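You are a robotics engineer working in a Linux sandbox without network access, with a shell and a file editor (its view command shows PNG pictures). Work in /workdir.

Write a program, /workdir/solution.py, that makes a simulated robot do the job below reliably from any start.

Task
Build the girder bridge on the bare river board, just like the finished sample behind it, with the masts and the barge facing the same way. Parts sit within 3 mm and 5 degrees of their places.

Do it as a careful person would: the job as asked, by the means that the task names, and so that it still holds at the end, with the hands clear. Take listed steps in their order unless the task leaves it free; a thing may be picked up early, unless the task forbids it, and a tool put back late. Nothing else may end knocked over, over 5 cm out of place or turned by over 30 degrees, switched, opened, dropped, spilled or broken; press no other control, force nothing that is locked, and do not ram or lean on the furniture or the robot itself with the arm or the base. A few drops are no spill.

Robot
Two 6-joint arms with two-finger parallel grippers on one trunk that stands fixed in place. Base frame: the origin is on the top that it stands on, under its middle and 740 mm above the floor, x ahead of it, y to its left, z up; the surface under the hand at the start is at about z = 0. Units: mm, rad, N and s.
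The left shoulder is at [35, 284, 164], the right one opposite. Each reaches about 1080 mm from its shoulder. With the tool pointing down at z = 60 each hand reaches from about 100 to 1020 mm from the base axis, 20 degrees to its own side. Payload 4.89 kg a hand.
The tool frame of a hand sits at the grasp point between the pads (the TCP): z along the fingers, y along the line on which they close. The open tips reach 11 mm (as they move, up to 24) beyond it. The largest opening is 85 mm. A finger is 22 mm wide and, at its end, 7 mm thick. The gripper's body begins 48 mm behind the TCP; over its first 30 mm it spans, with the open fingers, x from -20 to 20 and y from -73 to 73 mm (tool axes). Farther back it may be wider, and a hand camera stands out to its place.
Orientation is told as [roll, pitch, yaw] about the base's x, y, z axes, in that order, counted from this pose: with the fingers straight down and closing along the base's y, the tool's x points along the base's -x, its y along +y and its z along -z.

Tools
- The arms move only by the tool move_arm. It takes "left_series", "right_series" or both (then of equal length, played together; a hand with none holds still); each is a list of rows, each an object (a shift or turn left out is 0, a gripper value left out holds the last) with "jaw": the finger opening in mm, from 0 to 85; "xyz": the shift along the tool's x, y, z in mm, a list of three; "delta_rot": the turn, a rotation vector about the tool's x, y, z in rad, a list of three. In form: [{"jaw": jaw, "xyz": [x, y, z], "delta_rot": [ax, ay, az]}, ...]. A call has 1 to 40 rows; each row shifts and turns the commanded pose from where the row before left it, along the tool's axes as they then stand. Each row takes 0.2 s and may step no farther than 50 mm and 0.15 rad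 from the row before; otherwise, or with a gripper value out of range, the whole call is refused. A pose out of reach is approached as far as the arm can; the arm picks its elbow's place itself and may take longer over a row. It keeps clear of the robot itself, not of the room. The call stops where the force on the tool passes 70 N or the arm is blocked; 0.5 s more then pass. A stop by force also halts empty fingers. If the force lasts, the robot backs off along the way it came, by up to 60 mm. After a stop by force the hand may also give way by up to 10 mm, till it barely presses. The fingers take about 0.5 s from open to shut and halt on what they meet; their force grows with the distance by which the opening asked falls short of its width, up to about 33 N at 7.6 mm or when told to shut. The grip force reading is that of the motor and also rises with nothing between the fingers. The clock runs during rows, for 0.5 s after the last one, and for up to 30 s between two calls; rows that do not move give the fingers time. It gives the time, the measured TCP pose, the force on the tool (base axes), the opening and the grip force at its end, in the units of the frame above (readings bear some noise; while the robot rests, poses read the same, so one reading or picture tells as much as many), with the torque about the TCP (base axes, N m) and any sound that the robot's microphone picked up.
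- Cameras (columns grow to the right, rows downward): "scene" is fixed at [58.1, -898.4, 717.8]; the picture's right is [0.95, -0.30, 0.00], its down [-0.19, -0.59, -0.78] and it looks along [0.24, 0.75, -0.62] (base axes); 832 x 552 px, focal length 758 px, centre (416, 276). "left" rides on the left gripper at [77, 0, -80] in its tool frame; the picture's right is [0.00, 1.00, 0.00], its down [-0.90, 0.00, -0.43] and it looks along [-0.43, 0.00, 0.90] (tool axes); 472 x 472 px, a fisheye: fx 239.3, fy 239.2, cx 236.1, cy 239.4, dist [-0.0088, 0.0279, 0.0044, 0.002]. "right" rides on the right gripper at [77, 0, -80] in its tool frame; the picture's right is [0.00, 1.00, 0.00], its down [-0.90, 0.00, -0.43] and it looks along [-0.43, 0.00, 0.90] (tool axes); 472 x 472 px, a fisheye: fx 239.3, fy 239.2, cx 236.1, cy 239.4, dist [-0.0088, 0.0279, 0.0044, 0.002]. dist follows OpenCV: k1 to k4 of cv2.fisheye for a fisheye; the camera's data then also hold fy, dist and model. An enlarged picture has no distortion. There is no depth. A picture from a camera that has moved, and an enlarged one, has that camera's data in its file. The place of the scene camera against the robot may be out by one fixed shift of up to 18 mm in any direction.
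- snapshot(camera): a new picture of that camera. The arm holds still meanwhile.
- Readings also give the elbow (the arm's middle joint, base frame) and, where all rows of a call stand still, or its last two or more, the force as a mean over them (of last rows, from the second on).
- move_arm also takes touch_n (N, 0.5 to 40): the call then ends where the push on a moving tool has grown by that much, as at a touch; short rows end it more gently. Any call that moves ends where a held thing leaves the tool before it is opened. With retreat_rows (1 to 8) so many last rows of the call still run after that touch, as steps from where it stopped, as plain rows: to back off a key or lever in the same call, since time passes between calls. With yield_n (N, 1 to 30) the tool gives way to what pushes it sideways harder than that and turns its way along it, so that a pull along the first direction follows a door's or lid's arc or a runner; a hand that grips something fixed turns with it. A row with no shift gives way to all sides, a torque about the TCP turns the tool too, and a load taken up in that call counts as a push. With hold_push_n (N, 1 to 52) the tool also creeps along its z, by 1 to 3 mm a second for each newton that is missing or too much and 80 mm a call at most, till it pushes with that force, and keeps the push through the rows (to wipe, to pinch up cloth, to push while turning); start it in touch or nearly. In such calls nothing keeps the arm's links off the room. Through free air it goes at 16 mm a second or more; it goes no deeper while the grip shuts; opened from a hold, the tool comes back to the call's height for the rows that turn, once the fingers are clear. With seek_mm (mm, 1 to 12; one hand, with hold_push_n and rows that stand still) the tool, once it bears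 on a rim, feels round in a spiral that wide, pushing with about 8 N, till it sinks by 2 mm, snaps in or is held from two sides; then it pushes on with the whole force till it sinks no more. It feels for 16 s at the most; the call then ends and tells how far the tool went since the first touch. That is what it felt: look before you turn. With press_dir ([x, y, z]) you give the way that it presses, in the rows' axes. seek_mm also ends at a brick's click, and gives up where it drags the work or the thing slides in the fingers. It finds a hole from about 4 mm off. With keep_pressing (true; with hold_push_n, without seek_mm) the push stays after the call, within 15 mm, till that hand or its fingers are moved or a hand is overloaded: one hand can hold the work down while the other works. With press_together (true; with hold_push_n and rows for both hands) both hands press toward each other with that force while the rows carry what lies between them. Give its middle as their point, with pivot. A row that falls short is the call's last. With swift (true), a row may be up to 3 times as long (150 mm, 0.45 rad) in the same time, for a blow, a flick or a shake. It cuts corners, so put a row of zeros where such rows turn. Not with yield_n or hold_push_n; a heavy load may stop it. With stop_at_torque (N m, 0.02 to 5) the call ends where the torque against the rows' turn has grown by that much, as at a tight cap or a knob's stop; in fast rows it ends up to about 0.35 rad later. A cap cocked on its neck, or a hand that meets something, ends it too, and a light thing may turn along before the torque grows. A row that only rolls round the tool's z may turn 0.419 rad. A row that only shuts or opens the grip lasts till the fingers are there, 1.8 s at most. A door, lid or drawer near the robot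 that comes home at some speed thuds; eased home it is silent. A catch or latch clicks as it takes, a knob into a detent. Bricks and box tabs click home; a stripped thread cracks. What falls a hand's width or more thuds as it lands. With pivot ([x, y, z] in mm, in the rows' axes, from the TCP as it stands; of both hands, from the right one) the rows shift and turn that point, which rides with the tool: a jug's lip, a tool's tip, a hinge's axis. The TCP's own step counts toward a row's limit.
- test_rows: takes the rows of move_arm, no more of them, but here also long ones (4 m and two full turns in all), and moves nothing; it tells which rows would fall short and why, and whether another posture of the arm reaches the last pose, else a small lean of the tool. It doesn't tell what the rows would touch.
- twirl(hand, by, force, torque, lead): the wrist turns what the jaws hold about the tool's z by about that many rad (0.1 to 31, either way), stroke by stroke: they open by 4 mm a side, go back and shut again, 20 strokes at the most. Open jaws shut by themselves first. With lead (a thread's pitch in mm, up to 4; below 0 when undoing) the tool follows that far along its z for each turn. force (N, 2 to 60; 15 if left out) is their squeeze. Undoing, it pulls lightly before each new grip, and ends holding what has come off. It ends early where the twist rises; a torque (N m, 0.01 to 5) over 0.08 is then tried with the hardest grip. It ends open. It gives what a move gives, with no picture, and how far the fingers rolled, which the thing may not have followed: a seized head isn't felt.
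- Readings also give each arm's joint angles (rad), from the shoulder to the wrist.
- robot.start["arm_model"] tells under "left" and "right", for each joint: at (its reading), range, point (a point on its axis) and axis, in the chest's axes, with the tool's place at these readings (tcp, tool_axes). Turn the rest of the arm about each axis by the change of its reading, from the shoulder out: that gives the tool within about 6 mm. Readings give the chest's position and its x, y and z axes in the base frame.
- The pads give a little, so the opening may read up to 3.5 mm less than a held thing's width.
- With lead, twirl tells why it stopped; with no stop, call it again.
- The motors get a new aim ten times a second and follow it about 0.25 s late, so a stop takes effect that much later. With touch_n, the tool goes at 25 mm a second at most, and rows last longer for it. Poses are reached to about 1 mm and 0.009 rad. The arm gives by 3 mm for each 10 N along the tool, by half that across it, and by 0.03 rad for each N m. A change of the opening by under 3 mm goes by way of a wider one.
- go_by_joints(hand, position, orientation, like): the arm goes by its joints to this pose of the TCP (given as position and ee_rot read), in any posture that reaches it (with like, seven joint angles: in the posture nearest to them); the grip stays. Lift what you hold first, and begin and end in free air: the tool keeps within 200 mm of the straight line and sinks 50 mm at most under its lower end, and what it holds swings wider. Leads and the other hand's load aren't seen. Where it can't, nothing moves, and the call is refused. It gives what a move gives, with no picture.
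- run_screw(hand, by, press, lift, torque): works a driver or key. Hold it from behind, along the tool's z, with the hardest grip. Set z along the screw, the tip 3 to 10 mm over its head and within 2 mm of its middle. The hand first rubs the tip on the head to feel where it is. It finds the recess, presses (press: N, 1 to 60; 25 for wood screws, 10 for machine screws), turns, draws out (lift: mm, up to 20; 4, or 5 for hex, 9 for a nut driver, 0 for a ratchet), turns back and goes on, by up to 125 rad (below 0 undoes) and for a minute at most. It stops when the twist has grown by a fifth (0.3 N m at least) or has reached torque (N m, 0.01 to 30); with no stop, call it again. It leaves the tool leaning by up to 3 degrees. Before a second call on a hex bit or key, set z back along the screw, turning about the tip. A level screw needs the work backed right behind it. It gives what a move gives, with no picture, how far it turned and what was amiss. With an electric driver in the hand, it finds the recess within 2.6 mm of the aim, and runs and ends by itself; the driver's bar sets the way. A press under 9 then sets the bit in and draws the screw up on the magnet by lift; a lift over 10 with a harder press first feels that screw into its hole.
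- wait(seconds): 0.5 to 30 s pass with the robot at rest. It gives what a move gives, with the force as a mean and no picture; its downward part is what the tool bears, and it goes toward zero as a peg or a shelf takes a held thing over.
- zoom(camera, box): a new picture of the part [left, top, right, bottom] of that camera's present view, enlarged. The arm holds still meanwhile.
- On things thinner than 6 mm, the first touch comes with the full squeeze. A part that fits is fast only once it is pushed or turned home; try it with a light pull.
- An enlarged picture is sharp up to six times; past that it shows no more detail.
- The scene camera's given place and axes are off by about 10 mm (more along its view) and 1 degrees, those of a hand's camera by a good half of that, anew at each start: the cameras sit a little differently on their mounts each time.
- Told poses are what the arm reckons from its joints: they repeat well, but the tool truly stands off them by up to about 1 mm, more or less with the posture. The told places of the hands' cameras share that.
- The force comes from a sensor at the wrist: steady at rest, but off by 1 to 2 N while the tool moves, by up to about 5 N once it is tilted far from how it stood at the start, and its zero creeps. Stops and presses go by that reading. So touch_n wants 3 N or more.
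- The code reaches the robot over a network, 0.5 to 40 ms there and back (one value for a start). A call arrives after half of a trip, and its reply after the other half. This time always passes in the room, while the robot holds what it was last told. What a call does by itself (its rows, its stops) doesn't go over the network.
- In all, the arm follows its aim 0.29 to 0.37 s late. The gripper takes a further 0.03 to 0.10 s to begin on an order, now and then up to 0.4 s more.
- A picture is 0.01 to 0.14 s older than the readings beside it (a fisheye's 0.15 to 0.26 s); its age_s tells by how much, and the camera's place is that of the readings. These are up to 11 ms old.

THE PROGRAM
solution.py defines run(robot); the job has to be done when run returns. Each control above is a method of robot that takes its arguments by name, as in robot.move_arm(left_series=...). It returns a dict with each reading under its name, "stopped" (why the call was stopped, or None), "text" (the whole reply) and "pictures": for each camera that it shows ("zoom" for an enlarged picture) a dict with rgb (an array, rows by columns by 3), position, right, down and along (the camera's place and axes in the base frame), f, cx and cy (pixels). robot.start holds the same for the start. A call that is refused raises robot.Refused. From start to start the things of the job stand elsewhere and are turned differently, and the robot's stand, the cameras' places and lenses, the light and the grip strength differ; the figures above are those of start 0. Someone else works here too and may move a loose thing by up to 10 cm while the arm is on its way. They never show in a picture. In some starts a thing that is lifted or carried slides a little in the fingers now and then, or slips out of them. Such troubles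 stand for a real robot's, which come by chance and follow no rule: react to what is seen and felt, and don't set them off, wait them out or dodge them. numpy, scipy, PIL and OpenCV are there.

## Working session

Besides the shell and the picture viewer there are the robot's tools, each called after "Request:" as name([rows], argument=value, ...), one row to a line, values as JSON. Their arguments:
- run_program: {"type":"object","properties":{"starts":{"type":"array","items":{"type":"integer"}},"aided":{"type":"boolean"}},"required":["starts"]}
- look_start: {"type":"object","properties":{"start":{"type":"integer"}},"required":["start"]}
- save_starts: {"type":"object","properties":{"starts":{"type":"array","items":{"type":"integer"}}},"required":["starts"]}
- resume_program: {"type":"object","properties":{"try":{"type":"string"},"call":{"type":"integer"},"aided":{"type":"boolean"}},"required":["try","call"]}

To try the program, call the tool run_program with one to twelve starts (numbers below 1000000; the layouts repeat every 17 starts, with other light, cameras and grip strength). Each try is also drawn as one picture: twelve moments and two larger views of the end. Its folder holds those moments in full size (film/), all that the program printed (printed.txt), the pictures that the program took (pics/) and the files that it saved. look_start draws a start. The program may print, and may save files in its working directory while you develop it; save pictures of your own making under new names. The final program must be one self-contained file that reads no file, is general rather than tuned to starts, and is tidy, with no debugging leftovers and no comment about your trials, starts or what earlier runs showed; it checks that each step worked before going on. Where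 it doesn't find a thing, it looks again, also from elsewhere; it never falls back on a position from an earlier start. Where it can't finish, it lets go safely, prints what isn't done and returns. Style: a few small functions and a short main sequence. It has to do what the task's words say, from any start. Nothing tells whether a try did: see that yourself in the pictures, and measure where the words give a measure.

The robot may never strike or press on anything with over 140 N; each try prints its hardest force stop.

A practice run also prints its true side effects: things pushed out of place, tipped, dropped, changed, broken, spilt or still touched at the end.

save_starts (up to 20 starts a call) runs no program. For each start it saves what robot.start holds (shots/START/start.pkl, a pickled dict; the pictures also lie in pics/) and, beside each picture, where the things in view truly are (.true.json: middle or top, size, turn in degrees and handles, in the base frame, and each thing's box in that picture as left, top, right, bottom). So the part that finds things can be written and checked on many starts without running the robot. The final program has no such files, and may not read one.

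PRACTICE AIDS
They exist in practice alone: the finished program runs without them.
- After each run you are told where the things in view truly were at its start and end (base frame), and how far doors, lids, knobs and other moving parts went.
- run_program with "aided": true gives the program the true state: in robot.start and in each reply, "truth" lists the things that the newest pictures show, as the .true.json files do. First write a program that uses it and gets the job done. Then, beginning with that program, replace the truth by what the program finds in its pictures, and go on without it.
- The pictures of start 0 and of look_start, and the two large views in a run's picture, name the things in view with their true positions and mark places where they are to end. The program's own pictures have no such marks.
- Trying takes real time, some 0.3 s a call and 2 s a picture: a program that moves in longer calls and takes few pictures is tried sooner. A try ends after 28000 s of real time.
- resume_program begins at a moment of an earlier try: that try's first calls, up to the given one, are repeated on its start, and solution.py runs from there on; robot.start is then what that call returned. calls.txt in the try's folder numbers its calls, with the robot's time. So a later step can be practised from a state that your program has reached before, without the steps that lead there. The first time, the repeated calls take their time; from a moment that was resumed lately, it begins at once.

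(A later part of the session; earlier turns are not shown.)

Request:
run_program(starts=[95,76,77,79,81,82,86,97,92,91,100,101])

```text
start 95: the program ran to its end; ended at 4575 s after 2326 calls; force stops 0; side effects: none; picture: runs/030_start95/film.png
truly, at the start (base frame, mm): stone pier middle [189.0, 90.0, 26.0], turned 92.0 degrees; red barge middle [508.0, 3.0, 10.0], turned -98.0 degrees; stone abutment middle [485.0, -202.0, 31.0], turned -73.0 degrees; track deck middle [441.0, -70.0, 9.0], turned -96.0 degrees; green top brace middle [477.0, -342.0, 5.0], turned 152.0 degrees; catenary mast middle [441.0, 155.0, 43.0], turned -57.0 degrees; green side girder middle [240.0, -242.0, 35.0], turned -127.0 degrees; green side girder middle [336.0, -186.0, 35.0], turned 86.0 degrees; stone abutment middle [167.0, 160.0, 31.0], turned -130.0 degrees; track deck middle [546.0, 408.0, 9.0], turned 24.0 degrees; green top brace middle [314.0, 506.0, 5.0], turned 87.0 degrees; catenary mast middle [438.0, 209.0, 43.0], turned 70.0 degrees; green side girder middle [189.0, 376.0, 35.0], turned -120.0 degrees; green side girder middle [401.0, 384.0, 35.0], turned 77.0 degrees; black headlamp middle [456.0, 627.0, 10.0], turned 160.0 degrees; black headlamp middle [396.0, 635.0, 10.0], turned -160.0 degrees
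truly, at the end (base frame, mm): stone pier middle [334.0, 104.0, 38.0], turned -91.0 degrees; red barge middle [281.0, 169.0, 22.0], turned 89.0 degrees; stone abutment middle [336.0, 264.0, 43.0], turned 89.0 degrees; track deck middle [335.0, 179.0, 65.0], turned -90.0 degrees; green top brace middle [334.0, 28.0, 133.0], turned 90.0 degrees; catenary mast middle [345.0, -66.0, 109.0], turned -90.0 degrees; green side girder middle [364.0, 28.0, 101.0], turned 89.0 degrees; green side girder middle [365.0, 179.0, 101.0], turned 90.0 degrees; stone abutment middle [333.0, -56.0, 43.0], turned -90.0 degrees; track deck middle [334.0, 28.0, 65.0], turned 89.0 degrees; green top brace middle [335.0, 179.0, 133.0], turned 90.0 degrees; catenary mast middle [324.0, 274.0, 109.0], turned 89.0 degrees; green side girder middle [304.0, 179.0, 101.0], turned -90.0 degrees; green side girder middle [304.0, 28.0, 101.0], turned -91.0 degrees
truly, parts that move: door turns from 0 (shut) to 100 (open) degrees: 0 at the start, 0 to 0 on the way, 0 at the end
Setback: the right arm stopped: stopped in row 20 (right hand): the held thing left the tool; the commanded pose is now the measured one.
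Setback: the left arm stopped: stopped in row 17 (left hand): the held thing left the tool; the commanded pose is now the measured one.
Setback: the left arm stopped: stopped in row 21 (left hand): the held thing left the tool; the commanded pose is now the measured one.
Setback: the girder does not sit in its place.
Setback: the left arm stopped: stopped in row 27 (left hand): the held thing left the tool; the commanded pose is now the measured one.
Setback: the fingers missed the barge.
Setback: the fingers missed the barge.
Setback: the fingers missed the barge.
Setback: the fingers missed the barge.
Setback: the fingers missed the barge.
Setback: the right arm falls short.
Setback: the fingers missed the barge.
Setback: the left arm stopped: stopped in row 9 (left hand): the held thing left the tool; the commanded pose is now the measured one.
The bridge is built.

start 76: the program ran to its end; ended at 1651 s after 936 calls; force stops 0; side effects: none; picture: runs/030_start76/film.png
truly, at the start (base frame, mm): stone pier middle [555.0, 4.0, 26.0], turned -162.0 degrees; red barge middle [538.0, -91.0, 10.0], turned -74.0 degrees; stone abutment middle [478.0, -377.0, 31.0], turned -142.0 degrees; track deck middle [467.0, -176.0, 9.0], turned -93.0 degrees; green top brace middle [115.0, -236.0, 5.0], turned 32.0 degrees; catenary mast middle [477.0, 53.0, 43.0], turned -84.0 degrees; green side girder middle [276.0, -323.0, 35.0], turned -89.0 degrees; green side girder middle [328.0, -326.0, 35.0], turned 92.0 degrees; stone abutment middle [618.0, 261.0, 31.0], turned 5.0 degrees; track deck middle [464.0, 256.0, 9.0], turned 93.0 degrees; green top brace middle [582.0, 384.0, 5.0], turned 125.0 degrees; catenary mast middle [543.0,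 85.0, 43.0], turned 118.0 degrees; green side girder middle [280.0, 297.0, 35.0], turned -105.0 degrees; green side girder middle [362.0, 318.0, 35.0], turned 105.0 degrees; black headlamp middle [456.0, 527.0, 10.0], turned 160.0 degrees; river board middle [329.0, 0.0, 10.0], turned -90.0 degrees
truly, at the end (base frame, mm): stone pier middle [330.0, 0.0, 38.0], turned -89.0 degrees; red barge middle [276.0, 65.0, 22.0], turned 90.0 degrees; stone abutment middle [334.0, -159.0, 43.0], turned -89.0 degrees; track deck middle [332.0, -75.0, 65.0], turned -89.0 degrees; green top brace middle [333.0, -75.0, 133.0], turned 91.0 degrees; catenary mast middle [346.0, -169.0, 109.0], turned -89.0 degrees; green side girder middle [360.0, 77.0, 101.0], turned 91.0 degrees; green side girder middle [299.0, 75.0, 101.0], turned -89.0 degrees; stone abutment middle [328.0, 161.0, 43.0], turned 91.0 degrees; track deck middle [329.0, 76.0, 65.0], turned 91.0 degrees; green top brace middle [330.0, 76.0, 133.0], turned 91.0 degrees; catenary mast middle [316.0, 171.0, 109.0], turned 91.0 degrees; green side girder middle [302.0, -76.0, 101.0], turned -89.0 degrees; green side girder middle [363.0, -75.0, 101.0], turned 91.0 degrees
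Setback: the barge does not sit in its place.
Setback: the left arm stopped: stopped in row 33 (left hand): the held thing left the tool; the commanded pose is now the measured one.
The bridge is built.

start 77: the program ran to its end; ended at 1367 s after 805 calls; force stops 0; side effects: none; picture: runs/030_start77/film.png
truly, at the start (base frame, mm): stone pier middle [212.0, -8.0, 26.0], turned 14.0 degrees; red barge middle [548.0, -161.0, 10.0], turned 102.0 degrees; stone abutment middle [465.0, 12.0, 31.0], turned -150.0 degrees; track deck middle [565.0, -289.0, 9.0], turned -79.0 degrees; green top brace middle [432.0, -297.0, 5.0], turned -140.0 degrees; catenary mast middle [547.0, -28.0, 43.0], turned -20.0 degrees; green side girder middle [211.0, -309.0, 35.0], turned -88.0 degrees; green side girder middle [331.0, -342.0, 35.0], turned 95.0 degrees; stone abutment middle [533.0, 291.0, 31.0], turned -107.0 degrees; track deck middle [186.0, 170.0, 9.0], turned 85.0 degrees; green top brace middle [393.0, 428.0, 5.0], turned 109.0 degrees; catenary mast middle [511.0, 86.0, 43.0], turned 116.0 degrees; green side girder middle [293.0, 315.0, 35.0], turned -110.0 degrees; green side girder middle [390.0, 285.0, 35.0], turned -117.0 degrees; river board middle [329.0, 0.0, 10.0], turned -90.0 degrees
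truly, at the end (base frame, mm): stone pier middle [335.0, 0.0, 38.0], turned 90.0 degrees; red barge middle [281.0, 64.0, 22.0], turned 90.0 degrees; stone abutment middle [335.0, -160.0, 43.0], turned -90.0 degrees; track deck middle [336.0, 76.0, 65.0], turned -90.0 degrees; green top brace middle [336.0, -77.0, 133.0], turned -90.0 degrees; catenary mast middle [347.0, -170.0, 109.0], turned -89.0 degrees; green side girder middle [306.0, 76.0, 101.0], turned -90.0 degrees; green side girder middle [305.0, -76.0, 101.0], turned -90.0 degrees; stone abutment middle [335.0, 160.0, 43.0], turned 90.0 degrees; track deck middle [335.0, -76.0, 65.0], turned 90.0 degrees; green top brace middle [336.0, 76.0, 133.0], turned 90.0 degrees; catenary mast middle [323.0, 170.0, 109.0], turned 90.0 degrees; green side girder middle [366.0, 76.0, 101.0], turned 90.0 degrees; green side girder middle [366.0, -76.0, 101.0], turned 90.0 degrees
The bridge is built.

start 79: the program ran to its end; ended at 1568 s after 874 calls; force stops 0; side effects: none; picture: runs/030_start79/film.png
truly, at the start (base frame, mm): stone pier middle [520.0, -172.0, 26.0], turned 1.0 degrees; red barge middle [474.0, -42.0, 10.0], turned -49.0 degrees; stone abutment middle [415.0, -195.0, 31.0], turned -95.0 degrees; track deck middle [396.0, -76.0, 9.0], turned -85.0 degrees; green top brace middle [134.0, -220.0, 5.0], turned 108.0 degrees; catenary mast middle [410.0, 278.0, 43.0], turned 154.0 degrees; green side girder middle [231.0, -292.0, 35.0], turned -95.0 degrees; green side girder middle [311.0, -242.0, 35.0], turned 93.0 degrees; stone abutment middle [479.0, 313.0, 31.0], turned -17.0 degrees; track deck middle [406.0, 113.0, 9.0], turned 73.0 degrees; green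 top brace middle [77.0, 238.0, 5.0], turned -57.0 degrees; catenary mast middle [447.0, 228.0, 43.0], turned -91.0 degrees; green side girder middle [248.0, 332.0, 35.0], turned -99.0 degrees; green side girder middle [333.0, 399.0, 35.0], turned 108.0 degrees
truly, at the end (base frame, mm): stone pier middle [285.0, 50.0, 38.0], turned 90.0 degrees; red barge middle [231.0, 114.0, 22.0], turned 90.0 degrees; stone abutment middle [286.0, -110.0, 43.0], turned -90.0 degrees; track deck middle [286.0, 125.0, 65.0], turned -90.0 degrees; green top brace middle [287.0, -25.0, 133.0], turned 90.0 degrees; catenary mast middle [298.0, -120.0, 109.0], turned -90.0 degrees; green side girder middle [256.0, 125.0, 101.0], turned -90.0 degrees; green side girder middle [256.0, -25.0, 101.0], turned -90.0 degrees; stone abutment middle [285.0, 210.0, 43.0], turned 90.0 degrees; track deck middle [286.0, -25.0, 65.0], turned 90.0 degrees; green top brace middle [286.0, 125.0, 133.0], turned -90.0 degrees; catenary mast middle [274.0, 220.0, 109.0], turned 90.0 degrees; green side girder middle [316.0, -25.0, 101.0], turned 90.0 degrees; green side girder middle [316.0, 125.0, 101.0], turned 91.0 degrees
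Setback: the right arm stopped: stopped in row 12 (right hand): the held thing left the tool; the commanded pose is now the measured one.
The bridge is built.

start 81: the program ran to its end; ended at 1568 s after 888 calls; force stops 0; side effects: none; picture: runs/030_start81/film.png
truly, at the start (base frame, mm): stone pier middle [537.0, -165.0, 26.0], turned -103.0 degrees; red barge middle [550.0, -257.0, 10.0], turned -105.0 degrees; stone abutment middle [446.0, -410.0, 31.0], turned -170.0 degrees; track deck middle [443.0, -254.0, 9.0], turned -88.0 degrees; green top brace middle [539.0, -417.0, 5.0], turned 78.0 degrees; catenary mast middle [553.0, -72.0, 43.0], turned -62.0 degrees; green side girder middle [278.0, -413.0, 35.0], turned -64.0 degrees; green side girder middle [374.0, -396.0, 35.0], turned 80.0 degrees; stone abutment middle [525.0, 168.0, 31.0], turned 15.0 degrees; track deck middle [457.0, 4.0, 9.0], turned -86.0 degrees; green top brace middle [514.0, 348.0, 5.0], turned -26.0 degrees; catenary mast middle [455.0, 188.0, 43.0], turned -119.0 degrees; green side girder middle [198.0, 197.0, 35.0], turned -87.0 degrees; green side girder middle [297.0, 202.0, 35.0], turned 106.0 degrees; river board middle [329.0, -100.0, 10.0], turned -90.0 degrees
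truly, at the end (base frame, mm): stone pier middle [335.0, -100.0, 38.0], turned -90.0 degrees; red barge middle [281.0, -36.0, 22.0], turned 90.0 degrees; stone abutment middle [335.0, -260.0, 43.0], turned -90.0 degrees; track deck middle [336.0, -25.0, 65.0], turned -90.0 degrees; green top brace middle [336.0, -24.0, 133.0], turned 90.0 degrees; catenary mast middle [347.0, -270.0, 109.0], turned -90.0 degrees; green side girder middle [306.0, -25.0, 101.0], turned -90.0 degrees; green side girder middle [305.0, -175.0, 101.0], turned -90.0 degrees; stone abutment middle [335.0, 60.0, 43.0], turned 90.0 degrees; track deck middle [336.0, -175.0, 65.0], turned -90.0 degrees; green top brace middle [336.0, -175.0, 133.0], turned -90.0 degrees; catenary mast middle [324.0, 70.0, 109.0], turned 90.0 degrees; green side girder middle [366.0, -24.0, 101.0], turned 90.0 degrees; green side girder middle [366.0, -175.0, 101.0], turned 90.0 degrees
Setback: the barge is no longer there.
The bridge is built.

start 82: the program ran to its end; ended at 1392 s after 783 calls; force stops 0; side effects: none; picture: runs/030_start82/film.png
truly, at the start (base frame, mm): stone pier middle [350.0, 149.0, 26.0], turned -7.0 degrees; red barge middle [442.0, -151.0, 10.0], turned -27.0 degrees; stone abutment middle [367.0, -57.0, 31.0], turned 64.0 degrees; track deck middle [449.0, -256.0, 9.0], turned -18.0 degrees; green top brace middle [309.0, -458.0, 5.0], turned 90.0 degrees; catenary mast middle [372.0, 29.0, 43.0], turned -84.0 degrees; green side girder middle [181.0, -310.0, 35.0], turned -84.0 degrees; green side girder middle [266.0, -308.0, 35.0], turned 63.0 degrees; stone abutment middle [253.0, 449.0, 31.0], turned 134.0 degrees; track deck middle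 [416.0, 267.0, 9.0], turned 4.0 degrees; green top brace middle [373.0, 384.0, 5.0], turned -121.0 degrees; catenary mast middle [411.0, 122.0, 43.0], turned -12.0 degrees; green side girder middle [280.0, 309.0, 35.0], turned 91.0 degrees; black headlamp middle [356.0, 527.0, 10.0], turned 160.0 degrees; black headlamp middle [296.0, 535.0, 10.0], turned -160.0 degrees; grey cab roof middle [380.0, 605.0, 14.0], turned -95.0 degrees
truly, at the end (base frame, mm): stone pier middle [236.0, 0.0, 38.0], turned -89.0 degrees; red barge middle [181.0, 65.0, 22.0], turned 90.0 degrees; stone abutment middle [236.0, -160.0, 43.0], turned -90.0 degrees; track deck middle [236.0, -75.0, 65.0], turned -90.0 degrees; green top brace middle [235.0, 75.0, 133.0], turned 90.0 degrees; catenary mast middle [248.0, -170.0, 109.0], turned -90.0 degrees; green side girder middle [205.0, 75.0, 101.0], turned -90.0 degrees; green side girder middle [265.0, 75.0, 101.0], turned 90.0 degrees; stone abutment middle [235.0, 160.0, 43.0], turned 90.0 degrees; track deck middle [235.0, 76.0, 65.0], turned 90.0 degrees; green top brace middle [236.0, -75.0, 133.0], turned -90.0 degrees; catenary mast middle [223.0, 170.0, 109.0], turned 90.0 degrees; green side girder middle [206.0, -75.0, 101.0], turned -90.0 degrees; green side girder middle [267.0, -75.0, 101.0], turned 90.0 degrees
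The bridge is built.

start 86: the program ran to its end; ended at 2304 s after 1252 calls; force stops 0; side effects: none; picture: runs/030_start86/film.png
truly, at the start (base frame, mm): stone pier middle [456.0, 2.0, 26.0], turned -129.0 degrees; red barge middle [531.0, -135.0, 10.0], turned -111.0 degrees; stone abutment middle [154.0, -194.0, 31.0], turned -154.0 degrees; track deck middle [555.0, -301.0, 9.0], turned -91.0 degrees; green top brace middle [328.0, -338.0, 5.0], turned -157.0 degrees; catenary mast middle [556.0, 95.0, 43.0], turned -85.0 degrees; green side girder middle [225.0, -289.0, 35.0], turned -98.0 degrees; green side girder middle [422.0, -280.0, 35.0], turned 90.0 degrees; stone abutment middle [612.0, 237.0, 31.0], turned -151.0 degrees; track deck middle [450.0, 175.0, 9.0], turned -82.0 degrees; green top brace middle [461.0, 341.0, 5.0], turned 113.0 degrees; catenary mast middle [524.0, 166.0, 43.0], turned -112.0 degrees; green side girder middle [186.0, 291.0, 35.0], turned 77.0 degrees; green side girder middle [318.0, 346.0, 35.0], turned 93.0 degrees; river board middle [329.0, 0.0, 10.0], turned -90.0 degrees
truly, at the end (base frame, mm): stone pier middle [335.0, 0.0, 38.0], turned -90.0 degrees; red barge middle [281.0, 64.0, 22.0], turned 90.0 degrees; stone abutment middle [335.0, -160.0, 43.0], turned -90.0 degrees; track deck middle [335.0, -76.0, 65.0], turned -90.0 degrees; green top brace middle [336.0, 75.0, 133.0], turned -91.0 degrees; catenary mast middle [324.0, 170.0, 109.0], turned 90.0 degrees; green side girder middle [306.0, 76.0, 101.0], turned -90.0 degrees; green side girder middle [305.0, -76.0, 101.0], turned -90.0 degrees; stone abutment middle [335.0, 160.0, 43.0], turned 90.0 degrees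; track deck middle [336.0, 76.0, 65.0], turned -90.0 degrees; green top brace middle [335.0, -76.0, 133.0], turned 90.0 degrees; catenary mast middle [347.0, -170.0, 109.0], turned -90.0 degrees; green side girder middle [365.0, -76.0, 101.0], turned 90.0 degrees; green side girder middle [366.0, 76.0, 101.0], turned 90.0 degrees
Setback: the right arm stopped: stopped in row 15 (right hand): the held thing left the tool; the commanded pose is now the measured one.
Setback: the left arm stopped: stopped in row 10 (left hand): the held thing left the tool; the commanded pose is now the measured one.
Setback: the girder has left the fingers or meets nothing.
Setback: the right arm stopped: stopped in row 20 (right hand): the held thing left the tool; the commanded pose is now the measured one.
Setback: the left arm stopped: stopped in row 12 (left hand): the held thing left the tool; the commanded pose is now the measured one.
The bridge is built.

start 97: the program ran to its end; ended at 1512 s after 866 calls; force stops 0; side effects: none; picture: runs/030_start97/film.png
truly, at the start (base frame, mm): stone pier middle [465.0, 251.0, 26.0], turned 157.0 degrees; red barge middle [542.0, -158.0, 10.0], turned -36.0 degrees; stone abutment middle [481.0, -2.0, 31.0], turned 172.0 degrees; track deck middle [443.0, -128.0, 9.0], turned -94.0 degrees; green top brace middle [546.0, -274.0, 5.0], turned -53.0 degrees; catenary mast middle [549.0, 90.0, 43.0], turned -54.0 degrees; green side girder middle [199.0, -230.0, 35.0], turned 63.0 degrees; green side girder middle [397.0, -298.0, 35.0], turned 129.0 degrees; stone abutment middle [562.0, 287.0, 31.0], turned 25.0 degrees; track deck middle [455.0, 125.0, 9.0], turned -92.0 degrees; green top brace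 middle [551.0, 415.0, 5.0], turned 13.0 degrees; catenary mast middle [538.0, 196.0, 43.0], turned -96.0 degrees; green side girder middle [253.0, 296.0, 35.0], turned -130.0 degrees; green side girder middle [385.0, 327.0, 35.0], turned 71.0 degrees; black headlamp middle [456.0, 527.0, 10.0], turned 160.0 degrees; black headlamp middle [396.0, 535.0, 10.0], turned -160.0 degrees
truly, at the end (base frame, mm): stone pier middle [335.0, 0.0, 38.0], turned 90.0 degrees; red barge middle [281.0, 64.0, 22.0], turned 90.0 degrees; stone abutment middle [335.0, -160.0, 43.0], turned -90.0 degrees; track deck middle [336.0, 75.0, 65.0], turned -90.0 degrees; green top brace middle [336.0, 75.0, 133.0], turned -90.0 degrees; catenary mast middle [347.0, -171.0, 109.0], turned -90.0 degrees; green side girder middle [306.0, -76.0, 101.0], turned -90.0 degrees; green side girder middle [366.0, -76.0, 101.0], turned 90.0 degrees; stone abutment middle [335.0, 160.0, 43.0], turned 91.0 degrees; track deck middle [336.0, -76.0, 65.0], turned -90.0 degrees; green top brace middle [336.0, -77.0, 133.0], turned 90.0 degrees; catenary mast middle [323.0, 170.0, 109.0], turned 91.0 degrees; green side girder middle [306.0, 75.0, 101.0], turned -90.0 degrees; green side girder middle [366.0, 75.0, 101.0], turned 90.0 degrees
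Setback: the left hand does not get to the girder.
The bridge is built.

start 92: the program ran to its end; ended at 8492 s after 4191 calls; force stops 0; side effects: none; picture: runs/030_start92/film.png
truly, at the start (base frame, mm): stone pier middle [464.0, 335.0, 26.0], turned 47.0 degrees; red barge middle [456.0, -59.0, 10.0], turned -91.0 degrees; stone abutment middle [373.0, -214.0, 31.0], turned 1.0 degrees; track deck middle [345.0, -71.0, 9.0], turned -83.0 degrees; green top brace middle [462.0, -322.0, 5.0], turned 65.0 degrees; catenary mast middle [355.0, 229.0, 43.0], turned -8.0 degrees; green side girder middle [159.0, -269.0, 35.0], turned -73.0 degrees; green side girder middle [274.0, -286.0, 35.0], turned 74.0 degrees; stone abutment middle [371.0, 330.0, 31.0], turned -53.0 degrees; track deck middle [377.0, 100.0, 9.0], turned -94.0 degrees; green top brace middle [401.0, 492.0, 5.0], turned 145.0 degrees; catenary mast middle [403.0, 207.0, 43.0], turned -98.0 degrees; green side girder middle [79.0, 259.0, 35.0], turned -35.0 degrees; green side girder middle [232.0, 337.0, 35.0], turned 101.0 degrees; black headlamp middle [356.0, 577.0, 10.0], turned 160.0 degrees; river board middle [229.0, 50.0, 10.0], turned -90.0 degrees
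truly, at the end (base frame, mm): stone pier middle [235.0, 50.0, 38.0], turned 90.0 degrees; red barge middle [181.0, 114.0, 22.0], turned 90.0 degrees; stone abutment middle [235.0, -110.0, 43.0], turned -90.0 degrees; track deck middle [235.0, 125.0, 65.0], turned -90.0 degrees; green top brace middle [235.0, -27.0, 133.0], turned 90.0 degrees; catenary mast middle [246.0, -120.0, 109.0], turned -90.0 degrees; green side girder middle [266.0, 124.0, 101.0], turned 90.0 degrees; green side girder middle [265.0, -27.0, 101.0], turned 90.0 degrees; stone abutment middle [235.0, 210.0, 43.0], turned 91.0 degrees; track deck middle [235.0, -26.0, 65.0], turned -90.0 degrees; green top brace middle [235.0, 124.0, 133.0], turned 90.0 degrees; catenary mast middle [224.0, 219.0, 109.0], turned 91.0 degrees; green side girder middle [205.0, 125.0, 101.0], turned -90.0 degrees; green side girder middle [204.0, -26.0, 101.0], turned -90.0 degrees
truly, parts that move: door turns from 0 (shut) to 100 (open) degrees: 0 at the start, 0 to 0 on the way, 0 at the end
Setback: the right arm stopped: stopped in row 23 (right hand): the held thing left the tool; the commanded pose is now the measured one.
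Setback: a barge has been moved.
Setback: the barge is no longer there.
Setback: the barge is no longer there.
Setback: a barge has been moved.
Setback: the girder does not sit in its place.
Setback: a barge has been moved.
Setback: the barge is no longer there.
Setback: the barge is no longer there.
Setback: the barge is no longer there.
Setback: the barge is no longer there.
Setback: the girder has left the fingers or meets nothing.
Setback: the left arm stopped: stopped in row 10 (left hand): the held thing left the tool; the commanded pose is now the measured one.
The bridge is built.

start 91: the program ran to its end; ended at 1358 s after 772 calls; force stops 0; side effects: none; picture: runs/030_start91/film.png
truly, at the start (base frame, mm): stone pier middle [507.0, -169.0, 26.0], turned -13.0 degrees; red barge middle [483.0, -679.0, 10.0], turned -156.0 degrees; stone abutment middle [141.0, -899.0, 31.0], turned 25.0 degrees; track deck middle [173.0, -722.0, 9.0], turned 76.0 degrees; green top brace middle [596.0, -836.0, 5.0], turned -70.0 degrees; catenary mast middle [557.0, -434.0, 43.0], turned 178.0 degrees; green side girder middle [288.0, -804.0, 35.0], turned -102.0 degrees; green side girder middle [413.0, -826.0, 35.0], turned 76.0 degrees; stone abutment middle [172.0, -210.0, 31.0], turned 103.0 degrees; track deck middle [471.0, -433.0, 9.0], turned -76.0 degrees; green top brace middle [470.0, -76.0, 5.0], turned -4.0 degrees; catenary mast middle [477.0, -300.0, 43.0], turned -142.0 degrees; green side girder middle [250.0, -206.0, 35.0], turned 100.0 degrees; green side girder middle [396.0, -198.0, 35.0], turned 77.0 degrees; black headlamp middle [456.0, 27.0, 10.0], turned 160.0 degrees; black headlamp middle [396.0, 35.0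, 10.0], turned -160.0 degrees
truly, at the end (base frame, mm): stone pier middle [335.0, -500.0, 38.0], turned -90.0 degrees; red barge middle [281.0, -436.0, 22.0], turned 90.0 degrees; stone abutment middle [335.0, -660.0, 43.0], turned -90.0 degrees; track deck middle [335.0, -576.0, 65.0], turned 90.0 degrees; green top brace middle [335.0, -576.0, 133.0], turned -91.0 degrees; catenary mast middle [347.0, -670.0, 109.0], turned -90.0 degrees; green side girder middle [305.0, -576.0, 101.0], turned -90.0 degrees; green side girder middle [365.0, -576.0, 101.0], turned 90.0 degrees; stone abutment middle [335.0, -340.0, 43.0], turned 90.0 degrees; track deck middle [335.0, -425.0, 65.0], turned -90.0 degrees; green top brace middle [336.0, -425.0, 133.0], turned -90.0 degrees; catenary mast middle [324.0, -330.0, 109.0], turned 90.0 degrees; green side girder middle [305.0, -425.0, 101.0], turned -90.0 degrees; green side girder middle [366.0, -425.0, 101.0], turned 90.0 degrees
The bridge is built.

start 100: the program ran to its end; ended at 1870 s after 1063 calls; force stops 0; side effects: none; picture: runs/030_start100/film.png
truly, at the start (base frame, mm): stone pier middle [537.0, -16.0, 26.0], turned -12.0 degrees; red barge middle [553.0, -111.0, 10.0], turned -99.0 degrees; stone abutment middle [134.0, -212.0, 31.0], turned -102.0 degrees; track deck middle [467.0, -114.0, 9.0], turned -92.0 degrees; green top brace middle [647.0, -288.0, 5.0], turned -91.0 degrees; catenary mast middle [535.0, 135.0, 43.0], turned -38.0 degrees; green side girder middle [290.0, -342.0, 35.0], turned -61.0 degrees; green side girder middle [418.0, -288.0, 35.0], turned 122.0 degrees; stone abutment middle [292.0, 447.0, 31.0], turned 132.0 degrees; track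 deck middle [508.0, 341.0, 9.0], turned 111.0 degrees; green top brace middle [189.0, 290.0, 5.0], turned -8.0 degrees; catenary mast middle [485.0, 79.0, 43.0], turned -160.0 degrees; green side girder middle [304.0, 285.0, 35.0], turned -75.0 degrees; green side girder middle [383.0, 333.0, 35.0], turned 104.0 degrees; black headlamp middle [456.0, 527.0, 10.0], turned 160.0 degrees; grey cab roof middle [480.0, 605.0, 14.0], turned -95.0 degrees
truly, at the end (base frame, mm): stone pier middle [335.0, 0.0, 38.0], turned -90.0 degrees; red barge middle [281.0, 65.0, 22.0], turned 90.0 degrees; stone abutment middle [335.0, -160.0, 43.0], turned -91.0 degrees; track deck middle [335.0, -76.0, 65.0], turned -90.0 degrees; green top brace middle [336.0, 75.0, 133.0], turned -90.0 degrees; catenary mast middle [347.0, -170.0, 109.0], turned -91.0 degrees; green side girder middle [306.0, 76.0, 101.0], turned -90.0 degrees; green side girder middle [366.0, -76.0, 101.0], turned 90.0 degrees; stone abutment middle [336.0, 160.0, 43.0], turned 90.0 degrees; track deck middle [336.0, 76.0, 65.0], turned 90.0 degrees; green top brace middle [336.0, -75.0, 133.0], turned -90.0 degrees; catenary mast middle [324.0, 170.0, 109.0], turned 91.0 degrees; green side girder middle [305.0, -75.0, 101.0], turned -90.0 degrees; green side girder middle [366.0, 75.0, 101.0], turned 89.0 degrees
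Setback: the barge is no longer there.
Setback: the left arm stopped: stopped in row 36 (left hand): the held thing left the tool; the commanded pose is now the measured one.
Setback: the right arm stopped: stopped in row 33 (right hand): the held thing left the tool; the commanded pose is now the measured one.
The bridge is built.

start 101: the program ran to its end; ended at 1620 s after 951 calls; force stops 0; side effects: none; picture: runs/030_start101/film.png
truly, at the start (base frame, mm): stone pier middle [176.0, 162.0, 26.0], turned -57.0 degrees; red barge middle [544.0, -20.0, 10.0], turned -64.0 degrees; stone abutment middle [498.0, -448.0, 31.0], turned -127.0 degrees; track deck middle [457.0, -61.0, 9.0], turned -83.0 degrees; green top brace middle [462.0, -233.0, 5.0], turned -87.0 degrees; catenary mast middle [463.0, 146.0, 43.0], turned 67.0 degrees; green side girder middle [179.0, -321.0, 35.0], turned -83.0 degrees; green side girder middle [350.0, -357.0, 35.0], turned -100.0 degrees; stone abutment middle [215.0, 349.0, 31.0], turned -36.0 degrees; track deck middle [556.0, 293.0, 9.0], turned 28.0 degrees; green top brace middle [541.0, 449.0, 5.0], turned -142.0 degrees; catenary mast middle [528.0, 116.0, 43.0], turned -129.0 degrees; green side girder middle [315.0, 333.0, 35.0], turned -95.0 degrees; green side girder middle [395.0, 334.0, 35.0], turned 82.0 degrees; black headlamp middle [456.0, 527.0, 10.0], turned 160.0 degrees; river board middle [329.0, 0.0, 10.0], turned -90.0 degrees
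truly, at the end (base frame, mm): stone pier middle [335.0, 0.0, 38.0], turned -90.0 degrees; red barge middle [281.0, 65.0, 22.0], turned 90.0 degrees; stone abutment middle [335.0, -160.0, 43.0], turned -90.0 degrees; track deck middle [335.0, 76.0, 65.0], turned -90.0 degrees; green top brace middle [336.0, -76.0, 133.0], turned -90.0 degrees; catenary mast middle [347.0, -170.0, 109.0], turned -90.0 degrees; green side girder middle [305.0, 76.0, 101.0], turned -90.0 degrees; green side girder middle [305.0, -76.0, 101.0], turned -90.0 degrees; stone abutment middle [335.0, 160.0, 43.0], turned 90.0 degrees; track deck middle [335.0, -76.0, 65.0], turned 90.0 degrees; green top brace middle [336.0, 76.0, 133.0], turned -90.0 degrees; catenary mast middle [323.0, 170.0, 109.0], turned 90.0 degrees; green side girder middle [366.0, -76.0, 101.0], turned 90.0 degrees; green side girder middle [366.0, 76.0, 101.0], turned 90.0 degrees
Setback: the deck is no longer there.
Setback: the girder faces another way than it seemed to.
The bridge is built.
```

```bash
cd /workdir; ls; ls runs | tail -20; wc -l src/*.py
```

```text
dev
pics
runs
shots
solution.py
src
start0
022_start69
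023_start69
024_start69
025_start69
026_start78
027_start78
028_start78
029_start78
030_start100
030_start101
030_start76
030_start77
030_start79
030_start81
030_start82
030_start86
030_start91
030_start92
030_start95
030_start97
  189 src/p1_geom.py
  131 src/p2_kit.py
  216 src/p3_fit.py
   93 src/p3b_find.py
   95 src/p3c_fallen.py
  212 src/p4_hand.py
  188 src/p5_bench.py
  183 src/p6_survey.py
  209 src/p7_grips.py
  310 src/p8_job.py
   81 src/p9_main.py
 1907 total
```

```bash
cd /workdir; wc -l runs/030_start92/log.txt runs/030_start95/log.txt; cat runs/030_start92/printed.txt | head -60
```

```text
  1530 runs/030_start92/log.txt
   865 runs/030_start95/log.txt
  2395 total
Setback: the right arm stopped: stopped in row 23 (right hand): the held thing left the tool; the commanded pose is now the measured one.
Setback: a barge has been moved.
Setback: the barge is no longer there.
Setback: the barge is no longer there.
Setback: a barge has been moved.
Setback: the girder does not sit in its place.
Setback: a barge has been moved.
Setback: the barge is no longer there.
Setback: the barge is no longer there.
Setback: the barge is no longer there.
Setback: the barge is no longer there.
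Setback: the girder has left the fingers or meets nothing.
Setback: the left arm stopped: stopped in row 10 (left hand): the held thing left the tool; the commanded pose is now the measured one.
The bridge is built.
```

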